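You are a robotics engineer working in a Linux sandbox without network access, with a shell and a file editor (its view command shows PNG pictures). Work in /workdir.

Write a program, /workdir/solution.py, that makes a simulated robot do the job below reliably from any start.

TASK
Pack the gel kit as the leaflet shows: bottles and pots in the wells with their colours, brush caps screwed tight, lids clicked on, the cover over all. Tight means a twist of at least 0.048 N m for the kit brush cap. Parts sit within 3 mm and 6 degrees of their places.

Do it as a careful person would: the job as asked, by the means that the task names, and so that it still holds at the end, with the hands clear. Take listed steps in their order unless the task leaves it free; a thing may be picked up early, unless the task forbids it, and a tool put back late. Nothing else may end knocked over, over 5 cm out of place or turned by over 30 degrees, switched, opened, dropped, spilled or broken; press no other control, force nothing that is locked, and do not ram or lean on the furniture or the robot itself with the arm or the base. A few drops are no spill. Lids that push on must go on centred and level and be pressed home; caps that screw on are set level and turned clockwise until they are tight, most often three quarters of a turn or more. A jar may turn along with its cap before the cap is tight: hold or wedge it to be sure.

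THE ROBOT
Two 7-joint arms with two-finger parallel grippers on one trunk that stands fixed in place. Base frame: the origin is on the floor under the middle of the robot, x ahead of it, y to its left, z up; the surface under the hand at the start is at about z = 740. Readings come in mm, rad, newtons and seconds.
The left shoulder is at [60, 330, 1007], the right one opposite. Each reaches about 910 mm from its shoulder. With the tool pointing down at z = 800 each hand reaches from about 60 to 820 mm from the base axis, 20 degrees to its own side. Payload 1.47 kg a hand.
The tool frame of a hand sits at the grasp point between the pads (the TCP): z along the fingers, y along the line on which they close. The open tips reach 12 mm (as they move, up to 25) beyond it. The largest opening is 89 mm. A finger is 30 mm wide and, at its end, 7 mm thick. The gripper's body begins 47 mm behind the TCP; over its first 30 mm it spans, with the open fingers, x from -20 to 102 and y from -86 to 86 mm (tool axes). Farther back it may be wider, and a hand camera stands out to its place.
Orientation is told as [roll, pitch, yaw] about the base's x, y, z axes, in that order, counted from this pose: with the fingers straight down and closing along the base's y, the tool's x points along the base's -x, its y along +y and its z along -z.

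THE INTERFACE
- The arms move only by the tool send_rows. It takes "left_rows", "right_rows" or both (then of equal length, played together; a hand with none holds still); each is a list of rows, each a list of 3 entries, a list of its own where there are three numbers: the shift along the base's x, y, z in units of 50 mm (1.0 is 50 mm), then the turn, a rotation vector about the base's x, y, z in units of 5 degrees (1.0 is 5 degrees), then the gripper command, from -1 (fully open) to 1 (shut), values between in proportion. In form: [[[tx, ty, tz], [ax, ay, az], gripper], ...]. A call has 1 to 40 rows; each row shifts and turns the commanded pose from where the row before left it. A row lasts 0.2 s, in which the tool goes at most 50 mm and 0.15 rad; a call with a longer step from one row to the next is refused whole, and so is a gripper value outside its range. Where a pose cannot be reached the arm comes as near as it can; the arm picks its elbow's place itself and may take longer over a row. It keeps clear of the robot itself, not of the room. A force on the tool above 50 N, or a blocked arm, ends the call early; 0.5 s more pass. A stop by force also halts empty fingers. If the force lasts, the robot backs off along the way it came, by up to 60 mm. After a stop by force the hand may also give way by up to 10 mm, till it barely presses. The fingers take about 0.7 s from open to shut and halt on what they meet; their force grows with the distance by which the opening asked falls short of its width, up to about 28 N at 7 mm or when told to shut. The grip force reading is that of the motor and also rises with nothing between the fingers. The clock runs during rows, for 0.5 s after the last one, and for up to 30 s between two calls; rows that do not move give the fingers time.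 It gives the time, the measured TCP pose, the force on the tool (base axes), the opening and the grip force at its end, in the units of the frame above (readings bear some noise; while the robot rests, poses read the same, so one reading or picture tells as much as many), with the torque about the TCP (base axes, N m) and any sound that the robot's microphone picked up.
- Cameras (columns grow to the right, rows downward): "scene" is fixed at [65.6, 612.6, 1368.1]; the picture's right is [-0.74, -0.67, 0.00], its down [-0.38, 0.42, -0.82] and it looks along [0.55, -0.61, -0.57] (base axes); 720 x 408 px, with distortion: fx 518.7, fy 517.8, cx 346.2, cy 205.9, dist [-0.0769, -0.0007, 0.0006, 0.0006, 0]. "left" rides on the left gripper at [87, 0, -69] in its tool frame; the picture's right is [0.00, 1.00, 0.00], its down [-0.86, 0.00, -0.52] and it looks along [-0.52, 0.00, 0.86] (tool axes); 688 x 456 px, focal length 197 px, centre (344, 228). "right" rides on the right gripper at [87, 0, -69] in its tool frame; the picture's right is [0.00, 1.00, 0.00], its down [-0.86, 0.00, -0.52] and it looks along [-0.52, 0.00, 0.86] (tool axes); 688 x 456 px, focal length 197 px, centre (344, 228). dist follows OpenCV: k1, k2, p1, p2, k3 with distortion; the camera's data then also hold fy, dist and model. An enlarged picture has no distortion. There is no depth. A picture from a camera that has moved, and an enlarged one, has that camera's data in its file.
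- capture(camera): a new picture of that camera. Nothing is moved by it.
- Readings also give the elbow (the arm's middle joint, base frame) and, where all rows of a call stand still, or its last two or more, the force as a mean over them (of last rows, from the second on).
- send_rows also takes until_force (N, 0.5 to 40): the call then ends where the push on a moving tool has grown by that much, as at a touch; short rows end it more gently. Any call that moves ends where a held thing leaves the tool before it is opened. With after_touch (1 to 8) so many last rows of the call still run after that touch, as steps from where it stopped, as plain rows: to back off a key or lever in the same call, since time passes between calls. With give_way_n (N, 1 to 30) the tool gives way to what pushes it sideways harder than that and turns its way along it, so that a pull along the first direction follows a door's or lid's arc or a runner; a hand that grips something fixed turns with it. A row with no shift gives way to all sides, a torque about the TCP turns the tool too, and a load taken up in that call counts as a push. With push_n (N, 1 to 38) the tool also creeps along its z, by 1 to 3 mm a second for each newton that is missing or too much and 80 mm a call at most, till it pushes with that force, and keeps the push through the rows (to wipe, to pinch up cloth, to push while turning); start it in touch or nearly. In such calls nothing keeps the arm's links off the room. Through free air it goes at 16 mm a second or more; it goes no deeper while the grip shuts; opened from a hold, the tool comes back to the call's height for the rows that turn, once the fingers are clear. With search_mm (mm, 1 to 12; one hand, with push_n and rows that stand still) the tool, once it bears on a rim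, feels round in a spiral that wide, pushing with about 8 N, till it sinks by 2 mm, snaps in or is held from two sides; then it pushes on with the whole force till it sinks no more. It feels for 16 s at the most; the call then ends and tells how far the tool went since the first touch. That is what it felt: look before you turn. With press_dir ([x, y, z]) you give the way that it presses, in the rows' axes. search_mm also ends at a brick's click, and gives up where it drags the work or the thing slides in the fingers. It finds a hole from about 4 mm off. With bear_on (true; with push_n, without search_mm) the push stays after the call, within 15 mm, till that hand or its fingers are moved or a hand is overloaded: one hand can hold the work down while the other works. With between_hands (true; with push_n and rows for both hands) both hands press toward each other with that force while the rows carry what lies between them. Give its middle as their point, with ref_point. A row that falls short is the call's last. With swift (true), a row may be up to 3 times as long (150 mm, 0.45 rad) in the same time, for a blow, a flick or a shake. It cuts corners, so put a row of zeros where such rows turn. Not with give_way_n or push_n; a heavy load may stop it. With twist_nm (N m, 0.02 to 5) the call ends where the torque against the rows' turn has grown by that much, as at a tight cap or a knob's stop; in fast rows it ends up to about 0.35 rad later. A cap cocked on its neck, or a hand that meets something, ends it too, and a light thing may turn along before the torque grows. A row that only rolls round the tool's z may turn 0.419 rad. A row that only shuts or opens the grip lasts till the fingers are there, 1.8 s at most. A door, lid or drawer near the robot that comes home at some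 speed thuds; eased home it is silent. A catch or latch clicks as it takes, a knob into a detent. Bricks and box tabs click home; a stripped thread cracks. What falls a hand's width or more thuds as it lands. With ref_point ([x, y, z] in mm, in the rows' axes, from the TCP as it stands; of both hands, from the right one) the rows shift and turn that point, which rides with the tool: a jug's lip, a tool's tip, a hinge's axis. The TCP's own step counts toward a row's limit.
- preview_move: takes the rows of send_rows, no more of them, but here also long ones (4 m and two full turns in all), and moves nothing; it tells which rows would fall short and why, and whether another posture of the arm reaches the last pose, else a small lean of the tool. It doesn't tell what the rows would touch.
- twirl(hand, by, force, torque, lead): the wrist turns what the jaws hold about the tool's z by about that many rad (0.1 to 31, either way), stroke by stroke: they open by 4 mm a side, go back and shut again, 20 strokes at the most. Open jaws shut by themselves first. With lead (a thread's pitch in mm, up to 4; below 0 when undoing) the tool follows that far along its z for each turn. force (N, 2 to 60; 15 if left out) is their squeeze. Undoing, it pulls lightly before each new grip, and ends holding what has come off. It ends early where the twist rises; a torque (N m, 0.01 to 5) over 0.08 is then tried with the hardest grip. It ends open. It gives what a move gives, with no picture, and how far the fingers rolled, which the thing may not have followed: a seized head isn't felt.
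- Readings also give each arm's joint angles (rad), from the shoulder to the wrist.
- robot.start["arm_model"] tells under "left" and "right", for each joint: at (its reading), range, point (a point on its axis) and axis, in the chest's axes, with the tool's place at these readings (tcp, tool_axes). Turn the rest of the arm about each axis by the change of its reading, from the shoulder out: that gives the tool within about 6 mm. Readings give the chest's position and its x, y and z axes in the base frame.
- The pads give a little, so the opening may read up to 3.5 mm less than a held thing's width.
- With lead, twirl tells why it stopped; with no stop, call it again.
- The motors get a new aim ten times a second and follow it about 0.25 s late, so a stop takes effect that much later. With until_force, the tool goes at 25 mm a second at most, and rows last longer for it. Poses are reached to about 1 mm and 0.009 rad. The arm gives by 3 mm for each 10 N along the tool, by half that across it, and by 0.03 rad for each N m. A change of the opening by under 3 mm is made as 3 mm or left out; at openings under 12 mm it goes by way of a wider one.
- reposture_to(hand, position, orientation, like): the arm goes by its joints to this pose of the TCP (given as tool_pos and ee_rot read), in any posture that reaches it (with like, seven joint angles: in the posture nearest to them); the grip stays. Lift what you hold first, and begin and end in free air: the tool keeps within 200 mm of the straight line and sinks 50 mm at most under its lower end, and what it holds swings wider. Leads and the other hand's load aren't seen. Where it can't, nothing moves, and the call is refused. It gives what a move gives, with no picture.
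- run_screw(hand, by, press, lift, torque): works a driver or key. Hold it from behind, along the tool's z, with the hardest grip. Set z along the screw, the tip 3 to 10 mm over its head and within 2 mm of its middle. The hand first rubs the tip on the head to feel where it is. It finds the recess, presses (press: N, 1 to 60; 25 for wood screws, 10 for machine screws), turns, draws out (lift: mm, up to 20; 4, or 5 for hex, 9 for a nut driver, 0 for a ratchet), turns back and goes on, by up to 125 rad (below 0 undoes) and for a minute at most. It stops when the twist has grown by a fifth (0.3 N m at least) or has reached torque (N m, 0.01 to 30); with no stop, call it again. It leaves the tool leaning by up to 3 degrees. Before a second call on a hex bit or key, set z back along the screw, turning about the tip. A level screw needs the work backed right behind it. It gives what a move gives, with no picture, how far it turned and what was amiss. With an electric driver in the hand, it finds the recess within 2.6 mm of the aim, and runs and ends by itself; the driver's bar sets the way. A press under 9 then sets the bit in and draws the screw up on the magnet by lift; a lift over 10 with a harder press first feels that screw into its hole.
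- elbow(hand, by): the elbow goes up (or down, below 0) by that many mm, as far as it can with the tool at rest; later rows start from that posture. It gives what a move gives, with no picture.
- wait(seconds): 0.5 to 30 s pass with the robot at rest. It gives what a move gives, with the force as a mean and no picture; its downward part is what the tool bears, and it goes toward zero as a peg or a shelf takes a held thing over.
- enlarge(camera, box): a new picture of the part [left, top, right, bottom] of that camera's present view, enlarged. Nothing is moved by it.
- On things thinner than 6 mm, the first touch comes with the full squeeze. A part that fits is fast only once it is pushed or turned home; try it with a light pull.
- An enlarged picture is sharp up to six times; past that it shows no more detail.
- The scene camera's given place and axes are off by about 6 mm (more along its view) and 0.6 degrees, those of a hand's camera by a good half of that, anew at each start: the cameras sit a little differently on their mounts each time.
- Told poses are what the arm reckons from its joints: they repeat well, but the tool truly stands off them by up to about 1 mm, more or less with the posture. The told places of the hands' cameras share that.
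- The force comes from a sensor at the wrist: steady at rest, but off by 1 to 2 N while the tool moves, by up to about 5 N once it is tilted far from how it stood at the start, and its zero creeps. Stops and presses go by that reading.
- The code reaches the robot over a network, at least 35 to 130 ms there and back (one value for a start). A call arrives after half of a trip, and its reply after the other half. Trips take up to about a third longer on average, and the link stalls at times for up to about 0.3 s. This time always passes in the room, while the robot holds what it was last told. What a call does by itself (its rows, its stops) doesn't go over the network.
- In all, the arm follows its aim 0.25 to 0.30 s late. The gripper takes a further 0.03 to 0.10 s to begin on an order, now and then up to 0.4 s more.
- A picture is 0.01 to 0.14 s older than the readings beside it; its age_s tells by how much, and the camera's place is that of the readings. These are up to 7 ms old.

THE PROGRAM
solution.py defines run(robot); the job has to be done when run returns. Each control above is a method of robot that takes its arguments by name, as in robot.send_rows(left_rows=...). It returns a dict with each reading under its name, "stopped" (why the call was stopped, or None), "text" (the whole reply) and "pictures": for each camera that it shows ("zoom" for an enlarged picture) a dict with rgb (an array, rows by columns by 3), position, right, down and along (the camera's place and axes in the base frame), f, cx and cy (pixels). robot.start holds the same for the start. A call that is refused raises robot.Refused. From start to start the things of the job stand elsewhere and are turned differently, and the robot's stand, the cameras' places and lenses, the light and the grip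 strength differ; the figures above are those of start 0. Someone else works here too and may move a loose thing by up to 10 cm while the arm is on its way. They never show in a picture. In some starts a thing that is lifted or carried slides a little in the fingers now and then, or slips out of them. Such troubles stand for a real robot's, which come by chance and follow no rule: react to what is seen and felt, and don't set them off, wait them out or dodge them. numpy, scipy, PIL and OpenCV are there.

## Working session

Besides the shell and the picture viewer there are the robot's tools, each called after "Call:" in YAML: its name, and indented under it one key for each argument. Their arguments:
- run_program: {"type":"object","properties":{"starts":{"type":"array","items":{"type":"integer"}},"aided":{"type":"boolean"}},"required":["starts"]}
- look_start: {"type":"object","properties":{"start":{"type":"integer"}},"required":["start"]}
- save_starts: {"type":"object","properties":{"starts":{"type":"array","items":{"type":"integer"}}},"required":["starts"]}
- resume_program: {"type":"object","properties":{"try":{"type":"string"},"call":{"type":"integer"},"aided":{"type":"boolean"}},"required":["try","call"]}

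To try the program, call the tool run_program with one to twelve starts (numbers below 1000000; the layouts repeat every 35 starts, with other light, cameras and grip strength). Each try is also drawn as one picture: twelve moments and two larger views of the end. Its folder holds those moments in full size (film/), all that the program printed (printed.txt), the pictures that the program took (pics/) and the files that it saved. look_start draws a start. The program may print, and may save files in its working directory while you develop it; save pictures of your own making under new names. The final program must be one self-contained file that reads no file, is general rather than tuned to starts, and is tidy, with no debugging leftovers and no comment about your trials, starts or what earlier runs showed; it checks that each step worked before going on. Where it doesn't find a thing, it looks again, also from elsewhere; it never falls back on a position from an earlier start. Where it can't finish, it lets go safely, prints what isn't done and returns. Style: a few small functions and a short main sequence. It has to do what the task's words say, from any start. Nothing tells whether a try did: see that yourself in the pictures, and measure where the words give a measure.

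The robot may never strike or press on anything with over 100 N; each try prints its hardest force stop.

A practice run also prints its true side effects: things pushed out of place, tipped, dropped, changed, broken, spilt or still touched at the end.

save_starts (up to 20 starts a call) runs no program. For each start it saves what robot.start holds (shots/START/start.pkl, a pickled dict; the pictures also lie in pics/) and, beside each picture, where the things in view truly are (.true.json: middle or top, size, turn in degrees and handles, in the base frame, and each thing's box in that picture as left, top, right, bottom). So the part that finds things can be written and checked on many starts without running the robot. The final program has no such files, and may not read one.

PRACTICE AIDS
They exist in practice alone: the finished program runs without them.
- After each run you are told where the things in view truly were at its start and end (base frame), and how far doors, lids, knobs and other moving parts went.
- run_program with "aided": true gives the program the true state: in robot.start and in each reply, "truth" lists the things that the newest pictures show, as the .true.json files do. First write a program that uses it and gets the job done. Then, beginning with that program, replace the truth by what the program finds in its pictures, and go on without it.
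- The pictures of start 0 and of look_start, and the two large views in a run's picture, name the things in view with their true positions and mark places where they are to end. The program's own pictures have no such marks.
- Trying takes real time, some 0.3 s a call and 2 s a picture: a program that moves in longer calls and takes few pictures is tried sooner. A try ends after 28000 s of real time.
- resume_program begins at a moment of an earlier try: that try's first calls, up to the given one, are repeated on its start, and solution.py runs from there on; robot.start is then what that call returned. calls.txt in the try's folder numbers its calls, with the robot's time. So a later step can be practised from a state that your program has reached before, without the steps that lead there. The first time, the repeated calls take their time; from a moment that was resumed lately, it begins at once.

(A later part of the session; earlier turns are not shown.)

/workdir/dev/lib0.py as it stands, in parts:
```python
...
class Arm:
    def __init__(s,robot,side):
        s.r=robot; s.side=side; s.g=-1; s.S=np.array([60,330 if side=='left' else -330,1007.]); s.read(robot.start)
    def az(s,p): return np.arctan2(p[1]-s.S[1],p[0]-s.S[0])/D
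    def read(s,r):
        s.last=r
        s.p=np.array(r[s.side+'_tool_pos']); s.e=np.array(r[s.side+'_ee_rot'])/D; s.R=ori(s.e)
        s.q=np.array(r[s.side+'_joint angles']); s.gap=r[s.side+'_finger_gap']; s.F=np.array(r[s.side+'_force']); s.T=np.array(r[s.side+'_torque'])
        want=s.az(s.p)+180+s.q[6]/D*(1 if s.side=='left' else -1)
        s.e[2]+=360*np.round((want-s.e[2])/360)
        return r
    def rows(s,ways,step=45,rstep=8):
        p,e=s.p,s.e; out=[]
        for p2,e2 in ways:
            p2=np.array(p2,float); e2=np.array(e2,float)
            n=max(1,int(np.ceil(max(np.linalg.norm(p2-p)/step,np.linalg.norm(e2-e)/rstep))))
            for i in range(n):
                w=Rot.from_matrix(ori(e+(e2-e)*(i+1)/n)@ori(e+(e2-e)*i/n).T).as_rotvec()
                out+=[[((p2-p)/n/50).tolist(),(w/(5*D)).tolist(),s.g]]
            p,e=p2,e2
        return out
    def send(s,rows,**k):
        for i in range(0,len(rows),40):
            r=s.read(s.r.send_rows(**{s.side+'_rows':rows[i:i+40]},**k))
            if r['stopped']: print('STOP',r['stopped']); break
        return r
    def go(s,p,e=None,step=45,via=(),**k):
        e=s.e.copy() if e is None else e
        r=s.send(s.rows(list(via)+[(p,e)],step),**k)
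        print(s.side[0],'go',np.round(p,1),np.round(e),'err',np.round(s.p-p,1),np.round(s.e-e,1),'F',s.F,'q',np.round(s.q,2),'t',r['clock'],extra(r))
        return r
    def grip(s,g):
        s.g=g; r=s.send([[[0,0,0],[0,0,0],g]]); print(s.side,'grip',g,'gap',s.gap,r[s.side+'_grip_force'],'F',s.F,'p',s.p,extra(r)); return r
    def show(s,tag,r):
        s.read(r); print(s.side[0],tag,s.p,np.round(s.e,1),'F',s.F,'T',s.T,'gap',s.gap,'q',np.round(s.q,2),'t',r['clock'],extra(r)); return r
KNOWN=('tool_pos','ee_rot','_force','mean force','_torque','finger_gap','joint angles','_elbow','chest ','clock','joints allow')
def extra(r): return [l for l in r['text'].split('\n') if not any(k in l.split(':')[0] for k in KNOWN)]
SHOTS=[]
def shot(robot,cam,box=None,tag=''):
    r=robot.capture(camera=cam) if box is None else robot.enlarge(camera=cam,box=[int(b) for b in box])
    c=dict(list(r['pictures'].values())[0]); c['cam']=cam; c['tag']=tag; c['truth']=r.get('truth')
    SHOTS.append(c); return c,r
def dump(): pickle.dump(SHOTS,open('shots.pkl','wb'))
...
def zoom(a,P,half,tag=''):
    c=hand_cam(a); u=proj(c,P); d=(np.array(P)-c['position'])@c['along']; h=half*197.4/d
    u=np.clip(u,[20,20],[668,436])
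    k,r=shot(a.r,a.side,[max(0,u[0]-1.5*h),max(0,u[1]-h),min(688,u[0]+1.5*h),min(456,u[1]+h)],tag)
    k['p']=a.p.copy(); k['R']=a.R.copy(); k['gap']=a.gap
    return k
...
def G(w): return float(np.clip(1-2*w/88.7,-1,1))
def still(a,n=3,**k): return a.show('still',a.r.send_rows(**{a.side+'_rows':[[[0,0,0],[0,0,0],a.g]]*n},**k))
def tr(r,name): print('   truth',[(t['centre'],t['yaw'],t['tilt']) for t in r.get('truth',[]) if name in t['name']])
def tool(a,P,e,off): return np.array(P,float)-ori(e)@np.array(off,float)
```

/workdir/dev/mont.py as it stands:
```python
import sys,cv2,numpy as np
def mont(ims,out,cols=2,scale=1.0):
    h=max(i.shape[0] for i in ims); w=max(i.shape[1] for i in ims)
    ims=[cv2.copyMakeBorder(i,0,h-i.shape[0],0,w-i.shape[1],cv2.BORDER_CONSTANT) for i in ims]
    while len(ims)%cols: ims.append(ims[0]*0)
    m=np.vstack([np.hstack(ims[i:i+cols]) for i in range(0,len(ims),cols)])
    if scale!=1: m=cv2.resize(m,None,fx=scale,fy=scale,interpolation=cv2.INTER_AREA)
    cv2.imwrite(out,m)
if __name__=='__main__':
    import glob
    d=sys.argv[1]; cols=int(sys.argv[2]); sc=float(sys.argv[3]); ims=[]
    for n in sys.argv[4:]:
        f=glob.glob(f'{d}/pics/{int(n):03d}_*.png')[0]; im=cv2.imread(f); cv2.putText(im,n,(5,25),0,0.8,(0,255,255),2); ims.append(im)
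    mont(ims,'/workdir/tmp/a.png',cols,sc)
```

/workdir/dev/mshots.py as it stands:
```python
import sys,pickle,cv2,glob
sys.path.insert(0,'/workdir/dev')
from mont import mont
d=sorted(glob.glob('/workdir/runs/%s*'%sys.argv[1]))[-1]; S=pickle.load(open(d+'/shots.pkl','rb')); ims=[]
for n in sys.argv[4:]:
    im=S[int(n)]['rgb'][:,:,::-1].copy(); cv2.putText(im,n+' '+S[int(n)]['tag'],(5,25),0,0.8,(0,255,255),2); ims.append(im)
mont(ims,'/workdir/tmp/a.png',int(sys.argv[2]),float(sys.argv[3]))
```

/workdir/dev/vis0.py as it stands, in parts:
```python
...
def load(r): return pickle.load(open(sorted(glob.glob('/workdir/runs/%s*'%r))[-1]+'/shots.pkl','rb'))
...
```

```bash
cd /workdir; d=$(ls -d runs/* | tail -1); echo $d; cut -c1-330 $d/printed.txt | grep -v "^left_\|^right_\|^chest\|480 420 77"
```

```text
runs/006_start0
l go [480 420 850] [  0   0 180] err [ 0.  -0.2  0. ] [-0.1 -0.2  0.1] F [0.2 0.  0.1] q [-0.01  0.04 -0.2   2.36  0.01  0.74 -0.22] t 5.3 []
l still [479.7 419.9 849.8] [-2.000e-01 -1.000e-01  1.799e+02] F [-0.1  0.  -0.1] T [ 0.   -0.01  0.  ] gap 88.7 q [-0.01  0.04 -0.2   2.36  0.01  0.74 -0.22] t 6.5 []
l wait [479.7 419.9 849.8] [-2.000e-01 -1.000e-01  1.799e+02] F [0. 0. 0.] T [-0.01  0.    0.  ] gap 88.7 q [-0.01  0.04 -0.2   2.36  0.01  0.74 -0.22] t 8.1 []
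left grip -0.9842164599774521 gap 88.7 0.0 F [-0.2  0.  -0.1] p [479.7 419.9 849.8] []
STOP stopped in row 7 (left hand): the force on the tool changed by as much as was asked; the commanded pose now lies on the row's line, as far along as the tool got
l go [480 420 745] [ -0.  -0. 180.] err [ 0.3 -0.1  7.5] [ 0.   0.1 -0.1] F [0.  0.2 0.1] q [-0.03  0.29 -0.17  2.4   0.1   0.46 -0.29] t 12.2 ["stopped in row 7 (left hand): the force on the tool changed by as much as was asked; the commanded pose now lies on the row's line, as far along as the tool got"]
l still [480.3 419.9 752.5] [-1.000e-01 -1.000e-01  1.799e+02] F [-0.2  0.2  0.7] T [-0.06 -0.04  0.  ] gap 88.7 q [-0.03  0.29 -0.17  2.4   0.1   0.46 -0.29] t 13.5 []
left grip -0.5783540022547913 gap 70.0 0.2 F [-0.1  0.  -0.2] p [480.2 419.8 775. ] []
STOP stopped in row 6 (left hand): the force on the tool changed by as much as was asked; the commanded pose now lies on the row's line, as far along as the tool got
l go [480 420 745] [ -0.  -0. 180.] err [ 0.2 -0.1 14.1] [0.1 0.  0. ] F [-0.5  0.4  1.1] q [-0.03  0.28 -0.17  2.4   0.1   0.48 -0.28] t 18.1 ["stopped in row 6 (left hand): the force on the tool changed by as much as was asked; the commanded pose now lies on the row's line, as far along as the tool got"]
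l still [480.1 419.9 759.2] [-1.000e-01 -1.000e-01  1.799e+02] F [-0.3  0.2  0.8] T [-0.01 -0.03  0.  ] gap 70.0 q [-0.03  0.27 -0.17  2.4   0.09  0.48 -0.28] t 19.4 []
left grip -0.2401352874859075 gap 54.7 0.0 F [ 0.1  0.3 -0.1] p [479.4 420.7 774.6] []
STOP stopped in row 5 (left hand): the force on the tool changed by as much as was asked; the commanded pose now lies on the row's line, as far along as the tool got
l go [480 420 745] [ -0.  -0. 180.] err [ 0.5  0.1 17.3] [0.1 0.  0. ] F [-0.2  0.2  0.2] q [-0.03  0.27 -0.17  2.4   0.09  0.49 -0.28] t 23.7 ["stopped in row 5 (left hand): the force on the tool changed by as much as was asked; the commanded pose now lies on the row's line, as far along as the tool got"]
l still [479.8 419.2 762.1] [-2.000e-01 -1.000e-01  1.799e+02] F [-0.4  0.   0.2] T [ 0.   -0.06  0.01] gap 54.7 q [-0.03  0.26 -0.17  2.4   0.09  0.48 -0.27] t 25.0 []
left grip 0.007891770011273946 gap 43.9 0.0 F [-0.2  0.  -0.1] p [480.3 420.1 775. ] []
STOP stopped in row 4 (left hand): the force on the tool changed by as much as was asked; the commanded pose now lies on the row's line, as far along as the tool got
l go [480 420 745] [ -0.  -0. 180.] err [ 0.4  0.2 18.9] [0.1 0.  0. ] F [-0.1  0.1  0.3] q [-0.03  0.26 -0.17  2.4   0.09  0.49 -0.28] t 29.3 ["stopped in row 4 (left hand): the force on the tool changed by as much as was asked; the commanded pose now lies on the row's line, as far along as the tool got"]
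l still [480.2 420.2 763.9] [-2.000e-01 -1.000e-01  1.799e+02] F [-0.1  0.   0. ] T [-0.01 -0.01  0.01] gap 43.9 q [-0.03  0.26 -0.17  2.4   0.09  0.49 -0.28] t 30.6 []
left grip 0.21082299887260436 gap 34.7 0.1 F [-0.2  0.1  0.1] p [479.8 419.9 774.6] []
STOP stopped in row 4 (left hand): the force on the tool changed by as much as was asked; the commanded pose now lies on the row's line, as far along as the tool got
l go [480 420 745] [ -0.  -0. 180.] err [-0.1  0.2 19.5] [0.1 0.  0. ] F [-0.3  0.1  0.9] q [-0.03  0.26 -0.17  2.4   0.09  0.49 -0.28] t 34.9 ["stopped in row 4 (left hand): the force on the tool changed by as much as was asked; the commanded pose now lies on the row's line, as far along as the tool got"]
l still [479.9 420.2 764.5] [-2.000e-01 -1.000e-01  1.799e+02] F [-0.2  0.2  0.6] T [-0.04 -0.04  0.  ] gap 34.7 q [-0.03  0.26 -0.17  2.4   0.09  0.49 -0.27] t 36.1 []
left grip 0.41375422773393467 gap 25.9 0.0 F [-0.2  0.3 -0.1] p [479.4 420.  774.8] []
STOP stopped in row 4 (left hand): the force on the tool changed by as much as was asked; the commanded pose now lies on the row's line, as far along as the tool got
l go [480 420 745] [ -0.  -0. 180.] err [-0.3  0.  20.2] [0.1 0.  0. ] F [-0.1  0.3  0. ] q [-0.03  0.26 -0.17  2.4   0.09  0.49 -0.27] t 40.3 ["stopped in row 4 (left hand): the force on the tool changed by as much as was asked; the commanded pose now lies on the row's line, as far along as the tool got"]
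l still [479.8 420.  765.2] [-2.000e-01 -1.000e-01  1.803e+02] F [-0.3  0.1  0.2] T [-0.01 -0.02  0.01] gap 25.9 q [-0.03  0.26 -0.17  2.4   0.08  0.49 -0.26] t 41.6 []
left grip 0.616685456595265 gap 16.7 0.0 F [-0.2  0.3  0. ] p [480.2 419.9 775.2] []
STOP stopped in row 4 (left hand): the force on the tool changed by as much as was asked; the commanded pose now lies on the row's line, as far along as the tool got
l go [480 420 745] [ -0.   0. 180.] err [ 0.2  0.1 20.6] [ 0.  -0.1  0. ] F [-0.2  0.2  0.2] q [-0.03  0.26 -0.17  2.4   0.09  0.49 -0.26] t 45.9 ["stopped in row 4 (left hand): the force on the tool changed by as much as was asked; the commanded pose now lies on the row's line, as far along as the tool got"]
l still [480.2 420.1 765.5] [-2.000e-01 -1.000e-01  1.803e+02] F [-0.2  0.   0.1] T [-0.01 -0.03  0.  ] gap 16.7 q [-0.03  0.26 -0.17  2.4   0.08  0.49 -0.26] t 47.2 []
left grip 0.8647125140924464 gap 5.9 0.0 F [-0.1 -0.1 -0.2] p [480.  420.  774.8] []
STOP stopped in row 4 (left hand): the force on the tool changed by as much as was asked; the commanded pose now lies on the row's line, as far along as the tool got
l go [480 420 745] [ -0.  -0. 180.] err [ 0.   0.  20.1] [0. 0. 0.] F [-0.2  0.1  0.3] q [-0.03  0.26 -0.17  2.4   0.08  0.49 -0.26] t 51.5 ["stopped in row 4 (left hand): the force on the tool changed by as much as was asked; the commanded pose now lies on the row's line, as far along as the tool got"]
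l still [480.1 420.  765.1] [-2.000e-01 -1.000e-01  1.803e+02] F [-0.2 -0.1  0.3] T [ 0.02 -0.01  0.  ] gap 5.9 q [-0.03  0.26 -0.17  2.4   0.08  0.49 -0.26] t 52.8 []
l go [480 420 880] [ -0.  -0. 180.] err [ 0.2 -0.7  0.1] [0.  0.1 0. ] F [ 0.   0.1 -0.4] q [-0.01 -0.02 -0.19  2.33 -0.01  0.83 -0.2 ] t 55.0 []
left grip 0.007891770011273946 gap 43.9 0.0 F [-0.2  0.3  0.1] p [480.6 419.3 880.4] []
l go [540.3 181.6 880. ] [  0.   0. 175.] err [-0.1 -0.5 -0.2] [-0.1  0.  -0.1] F [ 0.3 -0.1 -0.8] q [ 0.25  0.21  0.05  2.05 -0.02  0.89  0.23] t 57.9 []
l go [540.3 181.6 778.5] [  0.   0. 175.] err [ 0.1  1.4 -0.1] [ 0.3  0.2 -0.2] F [ 0.  -0.2 -0.2] q [ 0.25  0.4   0.05  2.12 -0.03  0.62  0.23] t 59.2 []
l still [540.1 183.  778.7] [  0.3   0.2 175.2] F [-0.2  0.2 -0.4] T [-0.02 -0.03  0.01] gap 43.9 q [ 0.25  0.4   0.05  2.12 -0.03  0.62  0.23] t 60.5 []
left grip 0.5941375422773394 gap 25.9 27.8 F [-0.3  0.  -0.3] p [540.1 183.  778.7] []
l go [540.3 181.6 850. ] [  0.   0. 175.] err [-0.9 -0.4 -0.4] [0. 0. 0.] F [-0.1  0.2 -0.5] q [ 0.24  0.26  0.06  2.08 -0.01  0.8   0.22] t 63.8 []
l go [670.7  22.4 850. ] [  0.   0. 179.] err [ 1.7 -0.2  0. ] [-0.1 -0.4 -0.2] F [-0.1  0.1 -0.1] q [ 0.43  0.91  0.07  1.03 -0.06  1.22  0.47] t 65.4 []
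l go [670.7  22.4 812. ] [  0.   0. 179.] err [ 1.  -0.2  1.8] [0.  0.4 0.3] F [ 0.2  0.  -0.4] q [ 0.43  0.93  0.06  1.1  -0.06  1.11  0.48] t 67.1 []
l still [670.2  22.3 812.5] [  0.    0.4 179.5] F [ 0.  -0.1 -0.2] T [0.01 0.01 0.  ] gap 25.9 q [ 0.43  0.92  0.06  1.12 -0.06  1.1   0.49] t 69.2 []
STOP stopped in row 10 (left hand): the force on the tool changed by as much as was asked; the commanded pose now lies on the row's line, as far along as the tool got
l go [670.7  22.4 785. ] [  0.   0. 179.] err [0.5 0.4 6.3] [ 0.3  0.  -0.2] F [-0.1  0.6  0.4] q [ 0.42  0.96  0.07  1.11 -0.06  1.07  0.48] t 72.0 ["stopped in row 10 (left hand): the force on the tool changed by as much as was asked; the commanded pose now lies on the row's line, as far along as the tool got"]
l still [671.4  22.9 791.3] [  0.3   0.  179. ] F [ 0.  -0.3 -0.1] T [ 0.04 -0.01  0.  ] gap 25.9 q [ 0.42  0.96  0.07  1.11 -0.06  1.07  0.48] t 73.3 []
left grip 0.18827508455467867 gap 36.0 0.0 F [-0.1 -0.1 -0.1] p [671.4  23.  791.2] []
l go [670.7  22.4 880. ] [  0.   0. 179.] err [-0.9 -0.2 -0.5] [-0.2  0.   0.3] F [ 0.2  0.  -0.9] q [ 0.43  0.87  0.07  1.01 -0.06  1.26  0.48] t 75.6 []
   truth [([670.0, 23.0, 772.0], -90.0, 0)]
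l go [450 330 950] [  0   0 180] err [ 1.1 -1.   0. ] [-0.2  0.1 -0.5] F [-0.1  0.2 -0.1] q [ 0.1  -0.24 -0.09  2.35 -0.03  1.04  0.02] t 79.0 []
right grip 0.18827508455467867 gap 36.0 0.1 F [-0.3  0.3  0. ] p [ 490.5 -339.1 1033.6] []
r go [ 488.2 -230.3  889.9] [  0 -30  30] err [-0.6  0.2  0.8] [ 0.  -0.2 -0.1] F [ 0.2 -0.7  0.1] q [-0.77 -0.35  1.03  2.61  1.21  0.43  1.87] t 82.2 []
r go [ 488.2 -230.3  789.9] [  0 -30  30] err [ 1.4  0.1 -0.1] [0.2 0.3 0.1] F [ 0.3 -0.8  0.7] q [-0.92  0.56  1.31  2.56  1.26 -0.39  1.49] t 83.5 []
r go [ 488.2 -230.3  769.9] [  0 -30  30] err [-1.2 -0.1 -0.3] [-0.2 -0.2 -0.1] F [ 0.  -0.7  0.4] q [-0.9   0.71  1.28  2.59  1.08 -0.54  1.57] t 85.2 []
r still [ 487.2 -230.7  769.8] [ -0.2 -30.2  29.9] F [ 0.2 -0.6  0.4] T [0.04 0.04 0.05] gap 36.0 q [-0.9   0.71  1.28  2.59  1.09 -0.54  1.57] t 86.5 []
right grip 0.8196166854565953 gap 7.9 0.2 F [ 0.1 -0.5  0.6] p [ 487.2 -230.7  769.9] []
r go [ 488.2 -230.3  899.9] [  0 -30  30] err [-0.2  0.5  0.1] [0. 0. 0.] F [ 0.  -0.4  0.1] q [-0.79 -0.4   1.03  2.6   1.19  0.49  1.9 ] t 89.3 []
r go [551.8 -46.1 910.1] [  0   0 210] err [ 0.8 -0.4 -1.9] [-0.1  0.1 -0.3] F [-0.3  0.7 -0.2] q [-0.36  0.69  1.13  1.68 -0.66  1.2   0.42] t 94.7 []
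r go [651.8  13.9 870.1] [  0  60 210] err [0.1 0.2 0.2] [ 0.  -0.1 -0. ] F [-0.6 -1.9  0.3] q [-0.3   0.8   0.89  1.82 -2.57  0.38  2.04] t 96.9 []
r go [651.8  13.9 845.1] [  0  60 210] err [-0.2  1.4  0.1] [ 0.1 -0.   0.1] F [-0.6 -1.6  0.6] q [-0.3   0.86  0.89  1.82 -2.64  0.42  2.06] t 97.8 []
r still [651.4  14.7 845.1] [1.000e-01 5.990e+01 2.101e+02] F [-0.4 -1.8  0.3] T [0.04 0.   0.19] gap 7.9 q [-0.3   0.86  0.89  1.82 -2.64  0.42  2.05] t 99.1 []
   truth [([453.0, -394.0, 748.0], -172.0, 90), ([512.0, -217.0, 748.0], 119.0, 90), ([558.0, -423.0, 749.0], -44.0, 90), ([584.0, -179.0, 749.0], -155.0, 90)]
STOP stopped in row 14 (right hand): the force on the tool changed by as much as was asked; the commanded pose now lies on the row's line, as far along as the tool got
r go [651.8  13.9 804.1] [  0  60 210] err [-0.  -1.4  5.6] [ 0.2 -0.1  0.2] F [-0.3 -1.8  0.7] q [-0.29  0.94  0.87  1.81 -2.73  0.47  2.1 ] t 102.9 ["stopped in row 14 (right hand): the force on the tool changed by as much as was asked; the commanded pose now lies on the row's line, as far along as the tool got"]
r still [651.3  13.3 810.4] [2.000e-01 6.000e+01 2.102e+02] F [-0.2 -2.   0.8] T [0.03 0.03 0.19] gap 7.9 q [-0.28  0.94  0.88  1.81 -2.73  0.47  2.1 ] t 104.2 []
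   truth [([453.0, -394.0, 748.0], -172.0, 90), ([512.0, -217.0, 748.0], 119.0, 90), ([558.0, -423.0, 749.0], -44.0, 90), ([584.0, -179.0, 749.0], -155.0, 90)]
right grip 0.32356257046223225 gap 30.1 0.1 F [-0.2 -2.   0.5] p [651.2  13.3 810.4] []
   truth [([453.0, -394.0, 748.0], -172.0, 90), ([512.0, -217.0, 748.0], 119.0, 90), ([558.0, -423.0, 749.0], -44.0, 90), ([584.0, -179.0, 749.0], -155.0, 90)]
r go [613.7  -8.4 835.4] [  0  60 210] err [ 0.6 -0.4  0.3] [ 0.3 -0.   0.2] F [ 0.1 -1.4  0.7] q [-0.41  0.8   0.96  2.   -2.74  0.49  2.16] t 106.7 []
r go [ 450 -300  950] [  0   0 180] err [-0.9  0.9 -0.4] [-0.1  0.5  0.2] F [-0.2  1.1 -0.6] q [-0.64 -0.32  0.67  2.35  0.23  1.05 -0.12] t 109.9 []
left grip 0.23337091319052994 gap 32.8 0.0 F [0.1 0.1 0.2] p [450.6 330.  950. ] []
l go [670.7  22.4 880. ] [  0   0 180] err [ 0.8 -0.9 -0.4] [-0.1  0.   0. ] F [0.9 0.4 0.1] q [ 0.42  0.88  0.08  0.99 -0.07  1.27  0.5 ] t 114.0 []
l go [670.7  22.4 826. ] [  0   0 180] err [-0.6  0.7  0.3] [0. 0. 0.] F [-0.1  0.   0. ] q [ 0.42  0.91  0.08  1.09 -0.07  1.14  0.5 ] t 116.9 []
left grip 0.7745208568207441 gap 10.1 0.1 F [-0.1  0.   0. ] p [670.2  23.  826.3] []
l twirl [670.2  23.  826.3] [0.0e+00 1.0e-01 1.8e+02] F [-0.1 -0.1  0.1] T [ 0.02 -0.01  0.  ] gap 0.0 q [ 0.42  0.91  0.08  1.1  -0.07  1.14  0.5 ] t 120.7 ['fingers rolled: 0.0', 'strokes: 0', 'stopped: the jaws are shut, and hold nothing']
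clock: 120.7
fingers rolled: 0.0
strokes: 0
stopped: the jaws are shut, and hold nothing
   truth [([453.0, -394.0, 748.0], -172.0, 90), ([512.0, -217.0, 748.0], 119.0, 90), ([558.0, -423.0, 749.0], -44.0, 90), ([584.0, -179.0, 749.0], -155.0, 90)]
   truth [([671.0, 23.0, 772.0], -89.0, 0)]
l twirl [670.2  23.  826.3] [0.0e+00 1.0e-01 1.8e+02] F [ 0.  -0.2  0. ] T [0.03 0.   0.  ] gap 0.0 q [ 0.42  0.91  0.08  1.1  -0.07  1.14  0.5 ] t 123.0 ['fingers rolled: 0.0', 'strokes: 0', 'stopped: the jaws are shut, and hold nothing']
clock: 123.0
fingers rolled: 0.0
strokes: 0
stopped: the jaws are shut, and hold nothing
   truth [([453.0, -394.0, 748.0], -172.0, 90), ([512.0, -217.0, 748.0], 119.0, 90), ([558.0, -423.0, 749.0], -44.0, 90), ([584.0, -179.0, 749.0], -155.0, 90)]
   truth [([671.0, 23.0, 772.0], -89.0, 0)]
```

```bash
cd /workdir; python - <<'EOF'
s=open('dev/lib0.py').read()
s=s.replace("s.read(robot.start)\n","s.read(robot.start); s.sync()\n    def sync(s): s.cp=s.p.copy(); s.ce=s.e.copy()\n")
s=s.replace("p,e=s.p,s.e; out=[]","p,e=s.cp,s.ce; out=[]")
s=s.replace("e=s.e.copy() if e is None else e\n","e=s.ce.copy() if e is None else np.array(e,float)\n        p=np.array(p,float); p0=s.cp.copy()\n")
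s=s.replace("""        print(s.side[0],'go',np.round(p,1),np.round(e),'err',np.round(s.p-p,1),np.round(s.e-e,1),'F',s.F,'q',np.round(s.q,2),'t',r['clock'],extra(r))""",
"""        s.cp,s.ce=p,e
        if r['stopped']:
            u=(p-p0)/max(np.linalg.norm(p-p0),1e-6); s.cp=p0+u*((s.p-p0)@u)
        if 'out of reach' in r['text']: s.sync()
        if not QUIET[0] or extra(r): print(s.side[0],'go',F(p),F(e,0),'err',F(s.p-p),F(s.e-e),'F',F(s.F),'q',F(s.q[4:],2),'t',r['clock'],extra(r))""")
s=s.replace("if r['stopped']: print('STOP',r['stopped']); break","if r['stopped']: break")
s=s.replace("s.p,np.round(s.e,1),'F',s.F,'T',s.T,'gap',s.gap,'q',np.round(s.q,2),","F(s.p),F(s.e),'F',F(s.F),'T',F(s.T,2),'gap',s.gap,r[s.side+'_grip_force'],")
s=s.replace("'grip',g,'gap'","'grip',round(g,2),'gap'")
s=s.replace("def extra(r): return [l for","QUIET=[False]\ndef F(v,n=1): return '('+' '.join('%.*f'%(n,x) for x in v)+')'\ndef extra(r): return [l.split('; the commanded pose now')[0].replace('the force on the tool changed by as much as was asked','touch') for")
open('dev/lib0.py','w').write(s)
EOF
grep -n "send_rows" runs/006_start0/calls.txt | sed -n 48,62p | tr '\n' ';'
cat > dev/e2.py <<'EOF'
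def run(robot):
  try:
    L=Arm(robot,'left'); Rr=Arm(robot,'right')
    W=np.array([670.7,22.4])
    L.g=G(36)
    L.go([450,330,950],[0,0,180])
    d=-np.array([np.cos(30*D),np.sin(30*D),0]); C=np.array([508.2,-218.8,748.6])-d*20
    e=[0,-30,210]; off=[7,0,20.5]; p=tool(Rr,C,e,off); Rr.grip(G(36))
    Rr.go(p+[0,0,120],e); Rr.go(p+[0,0,20],e);  Rr.go(p,e,until_force=3,step=4)
    for dd in ([.5,0,0],[.5,0,0],[.5,0,0],[-.5,0,0],[-.5,0,0],[-.5,0,0],[0,.5,0],[0,.5,0],[0,-.5,0],[0,-.5,0]):
        Rr.go(Rr.cp+dd)
    zoom(Rr,C,35,'pre')
    Rr.grip(G(8)); zoom(Rr,C,35,'held'); Rr.go(p+[0,0,130],e)
    N=np.array([670.3,24.6,792]); e=[0,60,210]
    p=tool(Rr,N+[0,0,25+20],e,off)
    Rr.go(p+[-100,-60,70],[0,0,210]); Rr.go(p+[0,0,30],e); Rr.go(p+[0,0,5],e); c=zoom(Rr,N+[0,0,35],30,'hover'); tr(c,'cap')
    shot(robot,'scene',[300,150,400,230],'scene')
    Rr.go(p+[0,0,-36],e,until_force=3,step=3); still(Rr); c=zoom(Rr,N+[0,0,5],30,'in'); tr(c,'cap')
    shot(robot,'scene',[300,150,400,230],'scene')
    Rr.grip(G(30)); c,r=shot(robot,'scene',[300,150,400,230],'scene'); tr(c,'cap')
    Rr.go(Rr.p-Rr.R[:,2]*50,e); Rr.go([450,-300,950],[0,0,180])
    L.grip(G(34)); L.go([*W,880],[0,0,180]); L.go([*W,826],[0,0,180],until_force=3); zoom(L,[*W,805],30,'top')
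    L.grip(G(10)); zoom(L,[*W,805],30,'top')
    for i in range(2):
        r=L.show('twirl',robot.twirl(hand='left',by=9,force=15,torque=.07,lead=2.5))
        c=zoom(L,[*W,805],30,'twirl'); tr(c,'cap'); tr(c,'pink')
  finally:
    dump()
EOF
cat dev/lib0.py dev/e2.py > solution.py
```

```text
50:50 62.4 s send_rows;52:52 63.8 s send_rows;53:53 65.4 s send_rows;54:54 67.1 s send_rows;55:55 69.2 s send_rows;57:57 72.0 s send_rows;58:58 73.3 s send_rows;60:60 74.5 s send_rows;61:61 75.6 s send_rows;63:63 79.0 s send_rows;64:64 80.3 s send_rows;65:65 82.2 s send_rows;66:66 83.5 s send_rows;67:67 85.2 s send_rows;68:68 86.5 s send_rows;
```

Call:
resume_program:
  try: "006_start0"
  call: 61
  aided: true

```text
start 0: the program ran to its end; ended at 168 s after 42 calls; force stops 0; side effects: none; picture: runs/007_start0/film.png
truly, at the start (base frame, mm): red kit bottle middle [585.0, 329.0, 760.0], turned 0.0 degrees; pink kit bottle middle [539.0, 182.0, 760.0], turned -94.0 degrees; purple kit bottle middle [424.0, 214.0, 760.0], turned 140.0 degrees; teal kit bottle middle [426.0, 274.0, 760.0], turned -95.0 degrees; gold glitter pot middle [680.0, -462.0, 755.0], turned -138.0 degrees; silver glitter pot middle [434.0, -205.0, 755.0], turned 15.0 degrees; blue glitter pot middle [591.0, -265.0, 755.0], turned -81.0 degrees; buffing block middle [629.0, -339.0, 768.0], turned 86.0 degrees; mini emery board middle [506.0, 73.0, 757.0], turned -103.0 degrees; mini emery board middle [483.0, -29.0, 757.0], turned -103.0 degrees; clear kit cover middle [705.0, 276.0, 786.0], turned 101.0 degrees; kit brush cap middle [453.0, -394.0, 748.0], turned -172.0 degrees; kit brush cap middle [512.0, -217.0, 749.0], turned 120.0 degrees; kit brush cap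 middle [558.0, -423.0, 749.0], turned -44.0 degrees; kit brush cap middle [584.0, -179.0, 749.0], turned -155.0 degrees; pot lid middle [745.0, -85.0, 745.0], turned 34.0 degrees
truly, at the end (base frame, mm): red kit bottle middle [585.0, 329.0, 760.0], turned 0.0 degrees; pink kit bottle middle [670.0, 24.0, 772.0], turned -91.0 degrees; purple kit bottle middle [424.0, 214.0, 760.0], turned 140.0 degrees; teal kit bottle middle [426.0, 274.0, 760.0], turned -95.0 degrees; gold glitter pot middle [680.0, -462.0, 755.0], turned -138.0 degrees; silver glitter pot middle [434.0, -205.0, 755.0], turned 15.0 degrees; blue glitter pot middle [591.0, -265.0, 755.0], turned -81.0 degrees; buffing block middle [629.0, -339.0, 768.0], turned 86.0 degrees; mini emery board middle [506.0, 73.0, 757.0], turned -103.0 degrees; mini emery board middle [483.0, -29.0, 757.0], turned -103.0 degrees; clear kit cover middle [705.0, 276.0, 786.0], turned 101.0 degrees; kit brush cap middle [453.0, -394.0, 748.0], turned -172.0 degrees; kit brush cap middle [670.0, 24.0, 787.0], turned 1.0 degrees; kit brush cap middle [558.0, -423.0, 749.0], turned -44.0 degrees; kit brush cap middle [584.0, -179.0, 749.0], turned -155.0 degrees; pot lid middle [745.0, -85.0, 745.0], turned 34.0 degrees
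11.2) (0 0 210) err (-0.4 -0.2 0.7) (0.1 0.0 -0.1) F (0.1 0.4 -0.3) q (-0.65 1.21 0.41) t 102.0 []
r go (651.9 14.0 871.2) (0 60 210) err (-0.2 0.1 1.3) (0.4 -0.2 0.4) F (-0.5 -1.9 0.2) q (-2.57 0.37 2.04) t 104.3 []
r go (651.9 14.0 846.2) (0 60 210) err (-1.2 1.0 0.9) (0.2 0.1 0.2) F (-0.6 -1.9 0.3) q (-2.65 0.41 2.08) t 105.2 []
   truth [([453.0, -394.0, 748.0], -172.0, 90), ([670.0, 26.0, 828.0], 179.0, 1), ([558.0, -423.0, 749.0], -44.0, 90), ([584.0, -179.0, 749.0], -155.0, 90)]
r go (651.9 14.0 805.2) (0 60 210) err (-0.7 -0.2 9.3) (0.3 -0.0 0.4) F (-0.4 -1.8 0.0) q (-2.72 0.46 2.10) t 108.8 ['stopped in row 13 (right hand): touch']
r still (651.2 13.8 814.6) (0.3 60.0 210.3) F (-0.1 -2.2 -0.5) T (0.00 0.01 0.17) gap 16.7 22.9 t 110.1 []
   truth [([453.0, -394.0, 748.0], -172.0, 90), ([670.0, 25.0, 796.0], 179.0, 1), ([558.0, -423.0, 749.0], -44.0, 90), ([584.0, -179.0, 749.0], -155.0, 90)]
right grip 0.32 gap 30.1 0.0 F [-0.2 -1.6  0.3] p [651.1  14.3 815. ] []
   truth [([453.0, -394.0, 748.0], -172.0, 90), ([670.0, 23.0, 791.0], 180.0, 0), ([558.0, -423.0, 749.0], -44.0, 90), ([584.0, -179.0, 749.0], -155.0, 90)]
r go (613.6 -7.3 840.0) (0 60 210) err (-1.5 0.5 1.2) (0.3 0.1 0.3) F (-0.3 -2.0 0.7) q (-2.72 0.49 2.16) t 112.6 []
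r go (450.0 -300.0 950.0) (0 0 180) err (-1.6 1.0 0.7) (-0.4 0.3 -0.1) F (-0.3 0.6 -0.1) q (0.24 1.06 -0.12) t 115.8 []
left grip 0.23 gap 32.8 0.0 F [ 0.2 -0.1 -0.1] p [451.  330.  949.8] []
l go (670.7 22.4 880.0) (0 0 180) err (0.9 0.5 1.0) (-0.1 -0.1 -0.4) F (0.1 0.1 0.2) q (-0.07 1.28 0.49) t 120.7 []
l go (670.7 22.4 826.0) (0 0 180) err (0.9 0.1 -0.3) (-0.1 -0.1 -0.5) F (0.1 0.0 -0.1) q (-0.07 1.15 0.49) t 124.4 []
left grip 0.77 gap 17.3 22.0 F [0.2 0.1 0. ] p [672.2  22.  825.7] []
l twirl (669.4 24.1 822.5) (0.2 0.5 24.1) F (-0.2 0.1 -0.1) T (0.00 -0.02 0.00) gap 25.6 0.0 t 155.8 ['fingers rolled: 9.006', 'strokes: 4']
   truth [([453.0, -394.0, 748.0], -172.0, 90), ([670.0, 24.0, 787.0], 27.0, 0), ([558.0, -423.0, 749.0], -44.0, 90), ([584.0, -179.0, 749.0], -155.0, 90)]
   truth [([670.0, 24.0, 772.0], -91.0, 0)]
l twirl (669.1 24.5 822.0) (0.0 0.2 -1.8) F (-0.1 0.1 0.1) T (0.00 -0.02 0.00) gap 25.6 0.1 t 168.0 ['fingers rolled: 0.175', 'strokes: 2', 'stopped: the twist at the wrist rose to the torque asked for']
   truth [([453.0, -394.0, 748.0], -172.0, 90), ([670.0, 24.0, 787.0], 1.0, 0), ([558.0, -423.0, 749.0], -44.0, 90), ([584.0, -179.0, 749.0], -155.0, 90)]
   truth [([670.0, 24.0, 772.0], -91.0, 0)]
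```

```bash
cd /workdir; d=$(ls -d runs/* | tail -1); echo $d; cut -c1-250 $d/printed.txt | head -34; python dev/mshots.py 007 3 .7 1 2 3 4 5 6 7 8 9
```

```text
runs/007_start0
l go (450.0 330.0 950.0) (0 0 180) err (2.1 -0.6 0.1) (-0.1 -0.1 -0.5) F (-0.1 0.1 -0.2) q (-0.03 1.04 0.02) t 78.9 []
right grip 0.19 gap 36.0 0.1 F [-0.3  0.7 -0.1] p [ 490.5 -339.1 1033.6] []
r go (529.1 -206.7 889.9) (0 -30 210) err (-0.0 -0.7 0.3) (-0.2 -0.3 0.2) F (-1.0 1.3 -0.1) q (-0.58 1.77 0.15) t 86.2 []
r go (529.1 -206.7 789.9) (0 -30 210) err (-1.1 0.4 0.3) (-0.2 -0.3 0.1) F (-1.1 1.6 -0.5) q (-0.67 1.59 0.20) t 87.5 []
r go (529.1 -206.7 769.9) (0 -30 210) err (-0.6 -0.1 0.9) (-0.1 -0.2 0.1) F (-0.9 1.4 -0.1) q (-0.68 1.55 0.21) t 89.2 []
r go (529.6 -206.7 769.9) (0 -30 210) err (-1.0 -0.1 1.0) (-0.2 -0.2 0.1) F (-0.9 1.4 -0.2) q (-0.68 1.55 0.21) t 90.0 []
r go (530.1 -206.7 769.9) (0 -30 210) err (-0.8 0.3 0.8) (-0.2 -0.2 0.1) F (-0.7 1.3 -0.4) q (-0.68 1.55 0.21) t 90.9 []
r go (530.6 -206.7 769.9) (0 -30 210) err (-0.6 -0.4 1.0) (-0.1 -0.2 0.1) F (-0.9 1.4 -0.5) q (-0.68 1.55 0.20) t 91.8 []
r go (530.1 -206.7 769.9) (0 -30 210) err (-1.0 0.5 0.7) (-0.2 -0.1 0.1) F (-1.3 1.5 -0.4) q (-0.70 1.56 0.22) t 92.6 []
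r go (529.6 -206.7 769.9) (0 -30 210) err (-0.5 0.2 0.5) (-0.2 -0.2 0.1) F (-1.0 1.4 -0.6) q (-0.70 1.56 0.22) t 93.5 []
r go (529.1 -206.7 769.9) (0 -30 210) err (-0.7 -0.5 0.7) (-0.1 -0.2 0.1) F (-1.3 1.2 -0.8) q (-0.70 1.56 0.22) t 94.4 []
r go (529.1 -206.2 769.9) (0 -30 210) err (-0.8 0.3 0.6) (-0.2 -0.2 0.1) F (-0.9 1.7 -0.5) q (-0.70 1.56 0.22) t 95.3 []
r go (529.1 -205.7 769.9) (0 -30 210) err (-0.8 -0.3 0.4) (-0.2 -0.2 0.1) F (-0.9 1.4 -0.6) q (-0.70 1.56 0.22) t 96.1 []
r go (529.1 -206.2 769.9) (0 -30 210) err (-0.8 0.2 0.5) (-0.2 -0.2 0.1) F (-1.1 1.4 -0.5) q (-0.70 1.56 0.22) t 97.0 []
r go (529.1 -206.7 769.9) (0 -30 210) err (-0.8 0.7 0.4) (-0.2 -0.2 0.1) F (-1.1 1.4 -0.5) q (-0.70 1.56 0.22) t 97.9 []
right grip 0.82 gap 16.7 22.8 F [-1.2  1.7 -0.6] p [ 527.8 -206.6  770.5] []
r go (529.1 -206.7 899.9) (0 -30 210) err (-1.1 -0.6 0.6) (-0.2 -0.3 0.1) F (-1.0 1.6 -0.6) q (-0.58 1.79 0.16) t 100.6 []
r go (551.9 -46.0 911.2) (0 0 210) err (-0.4 -0.2 0.7) (0.1 0.0 -0.1) F (0.1 0.4 -0.3) q (-0.65 1.21 0.41) t 102.0 []
r go (651.9 14.0 871.2) (0 60 210) err (-0.2 0.1 1.3) (0.4 -0.2 0.4) F (-0.5 -1.9 0.2) q (-2.57 0.37 2.04) t 104.3 []
r go (651.9 14.0 846.2) (0 60 210) err (-1.2 1.0 0.9) (0.2 0.1 0.2) F (-0.6 -1.9 0.3) q (-2.65 0.41 2.08) t 105.2 []
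   truth [([453.0, -394.0, 748.0], -172.0, 90), ([670.0, 26.0, 828.0], 179.0, 1), ([558.0, -423.0, 749.0], -44.0, 90), ([584.0, -179.0, 749.0], -155.0, 90)]
r go (651.9 14.0 805.2) (0 60 210) err (-0.7 -0.2 9.3) (0.3 -0.0 0.4) F (-0.4 -1.8 0.0) q (-2.72 0.46 2.10) t 108.8 ['stopped in row 13 (right hand): touch']
r still (651.2 13.8 814.6) (0.3 60.0 210.3) F (-0.1 -2.2 -0.5) T (0.00 0.01 0.17) gap 16.7 22.9 t 110.1 []
   truth [([453.0, -394.0, 748.0], -172.0, 90), ([670.0, 25.0, 796.0], 179.0, 1), ([558.0, -423.0, 749.0], -44.0, 90), ([584.0, -179.0, 749.0], -155.0, 90)]
right grip 0.32 gap 30.1 0.0 F [-0.2 -1.6  0.3] p [651.1  14.3 815. ] []
   truth [([453.0, -394.0, 748.0], -172.0, 90), ([670.0, 23.0, 791.0], 180.0, 0), ([558.0, -423.0, 749.0], -44.0, 90), ([584.0, -179.0, 749.0], -155.0, 90)]
r go (613.6 -7.3 840.0) (0 60 210) err (-1.5 0.5 1.2) (0.3 0.1 0.3) F (-0.3 -2.0 0.7) q (-2.72 0.49 2.16) t 112.6 []
r go (450.0 -300.0 950.0) (0 0 180) err (-1.6 1.0 0.7) (-0.4 0.3 -0.1) F (-0.3 0.6 -0.1) q (0.24 1.06 -0.12) t 115.8 []
left grip 0.23 gap 32.8 0.0 F [ 0.2 -0.1 -0.1] p [451.  330.  949.8] []
l go (670.7 22.4 880.0) (0 0 180) err (0.9 0.5 1.0) (-0.1 -0.1 -0.4) F (0.1 0.1 0.2) q (-0.07 1.28 0.49) t 120.7 []
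l go (670.7 22.4 826.0) (0 0 180) err (0.9 0.1 -0.3) (-0.1 -0.1 -0.5) F (0.1 0.0 -0.1) q (-0.07 1.15 0.49) t 124.4 []
left grip 0.77 gap 17.3 22.0 F [0.2 0.1 0. ] p [672.2  22.  825.7] []
l twirl (669.4 24.1 822.5) (0.2 0.5 24.1) F (-0.2 0.1 -0.1) T (0.00 -0.02 0.00) gap 25.6 0.0 t 155.8 ['fingers rolled: 9.006', 'strokes: 4']
   truth [([453.0, -394.0, 748.0], -172.0, 90), ([670.0, 24.0, 787.0], 27.0, 0), ([558.0, -423.0, 749.0], -44.0, 90), ([584.0, -179.0, 749.0], -155.0, 90)]
```

View /workdir/tmp/a.png

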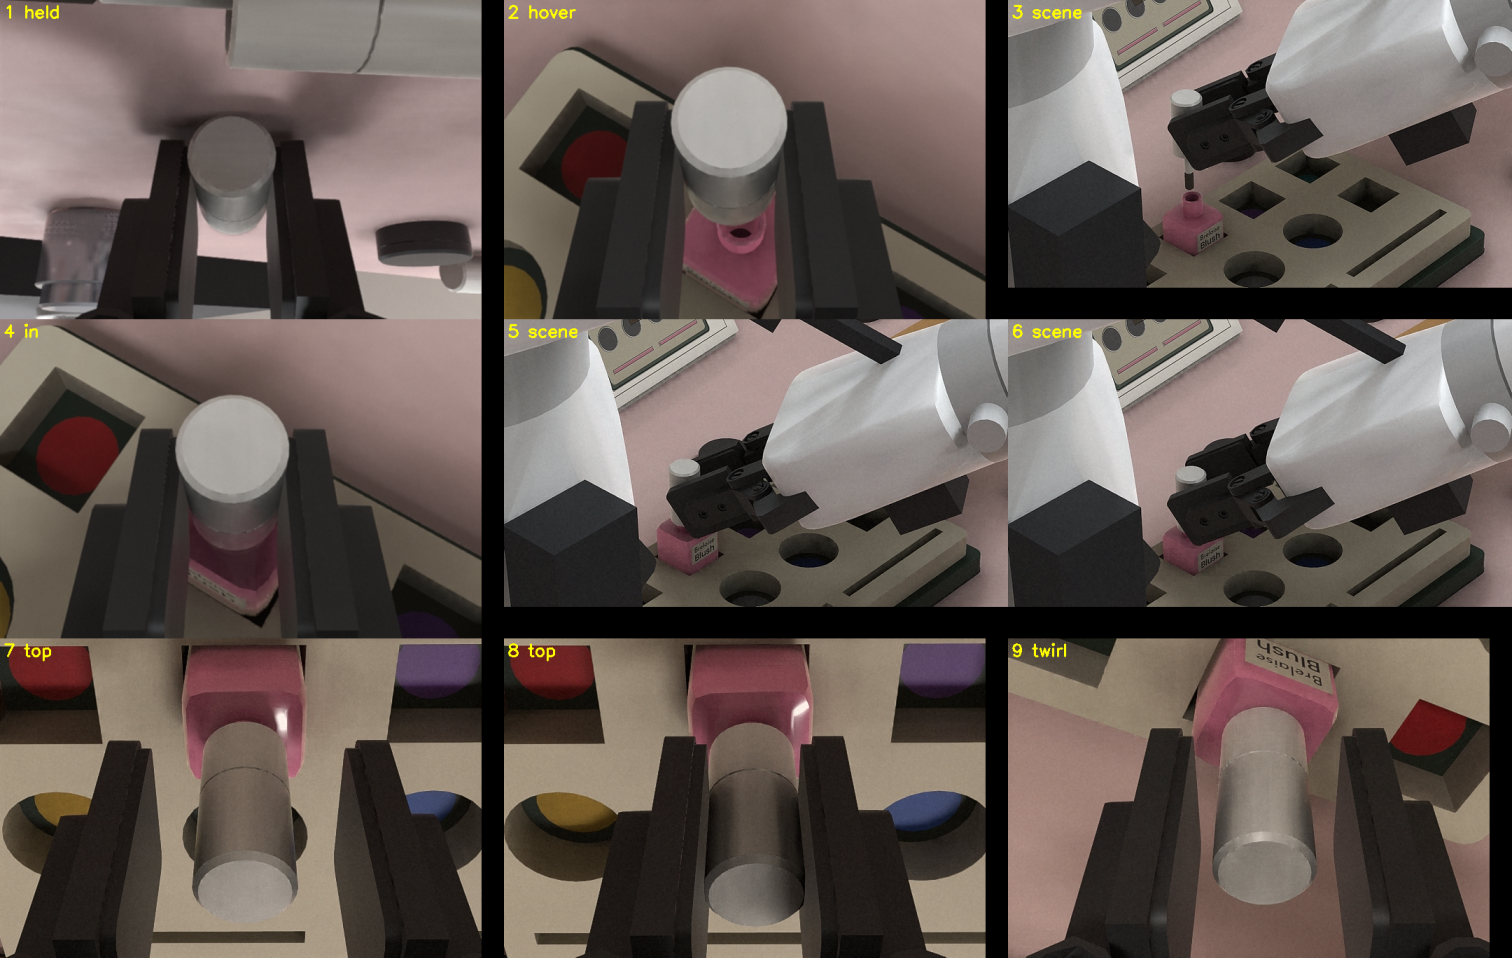

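```bash
cd /workdir; cat > tmp/t6.py <<'EOF'
import pickle,numpy as np
from scipy.spatial.transform import Rotation as Rot
np.set_printoptions(suppress=True,precision=4)
for s in ('left','right'):
    O=[];A=[]
    for i in range(35):
        d=pickle.load(open(f'shots/{i}/start.pkl','rb')); c=d['pictures'][s]; m=d['arm_model'][s]
        R=np.array(m['tool_axes']).T; p=np.array(m['tcp'])+[0,0,1007]
        O.append(R.T@(c['position']-p)); A.append(R.T@np.stack([c['right'],c['down'],c['along']],1))
    print(np.mean(O,0),np.std(O,0)); print(np.mean(A,0),np.std(A,0).max())
EOF
python tmp/t6.py
cat > dev/e3.py <<'EOF'
def run(robot):
  try:
    L=Arm(robot,'left'); Rr=Arm(robot,'right'); L.g=G(26); Rr.g=G(30); QUIET[0]=True
    L.go(L.cp+[0,0,80]); L.go([450,200,950],[0,0,90])
    # gripper side views
    L.go([520,60,930],[0,0,90]); Rr.go([480,-130,990],[0,70,225])
    for w in (88,30):
        L.grip(G(w)); k=zoom(Rr,L.p+[0,0,70],130,'side'); k['lp']=L.p.copy(); k['lR']=L.R.copy(); k['lgap']=L.gap
    L.go([520,60,930],[0,0,180])
    for w in (30,88):
        L.grip(G(w)); k=zoom(Rr,L.p+[0,0,70],130,'side'); k['lp']=L.p.copy(); k['lR']=L.R.copy(); k['lgap']=L.gap
    L.go([420,330,950],[0,0,180]); QUIET[0]=False
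    e=[0,0,180]; Rr.grip(G(48)); Rr.go([433,-204.5,900],e); Rr.go([433,-204.5,781],e); zoom(Rr,[433,-204.5,755],30,'pot')
    Rr.grip(G(24)); zoom(Rr,[433,-204.5,755],30,'pot')
    Rr.go([433,-204.5,830]); W=[624.3,24.6]; Rr.go([*W,830]); Rr.go([*W,814]); zoom(Rr,[*W,775],40,'hover')
    Rr.go([W[0]+1.5,W[1],790],until_force=3,step=3)
    r=Rr.show('search',robot.send_rows(right_rows=[[[0,0,0],[0,0,0],Rr.g]]*3,push_n=6,search_mm=4)); Rr.sync(); tr(r,'silver')
    Rr.grip(G(42)); Rr.go([*W,860]); c=zoom(Rr,[*W,775],40,'in'); tr(c,'silver')
    P=[475.8,-318.3]; Rr.grip(G(50)); Rr.go([*P,860]); Rr.go([*P,766]);  zoom(Rr,[*P,745],30,'lid'); Rr.grip(G(26)); zoom(Rr,[*P,745],30,'lid')
    Rr.go([*P,830]); Rr.go([*W,830]); Rr.go([*W,815]); zoom(Rr,[*W,785],40,'hover')
    Rr.go([*W,795],until_force=3,step=3); still(Rr); zoom(Rr,[*W,785],30,'on')
    Rr.grip(G(42)); Rr.go([*W,835]); zoom(Rr,[*W,785],30,'on'); Rr.grip(G(14))
    Rr.go([*W,800],until_force=3,step=3); still(Rr)
    for i in range(14):
        r=Rr.go(Rr.cp+[0,0,-1.0])
        if Rr.F[2]>42 or r['stopped']: break
    Rr.go([*W,830]); Rr.grip(G(50)); zoom(Rr,[*W,785],30,'pressed')
  finally:
    dump()
EOF
cat dev/lib0.py dev/e3.py > solution.py; tail -1 runs/007_start0/calls.txt
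```

```text
[ 86.6224  -0.1221 -69.9154] [0.5461 0.4498 0.4376]
[[-0.0005 -0.856  -0.517 ]
 [ 1.     -0.0004 -0.0003]
 [ 0.0001 -0.517   0.856 ]] 0.0008152621442196068
[ 86.6094  -0.0228 -70.0159] [0.6094 0.6272 0.1968]
[[-0.0005 -0.856  -0.517 ]
 [ 1.     -0.0004 -0.0003]
 [ 0.0001 -0.517   0.856 ]] 0.0008470398720420788
103 168.2 s enlarge
```

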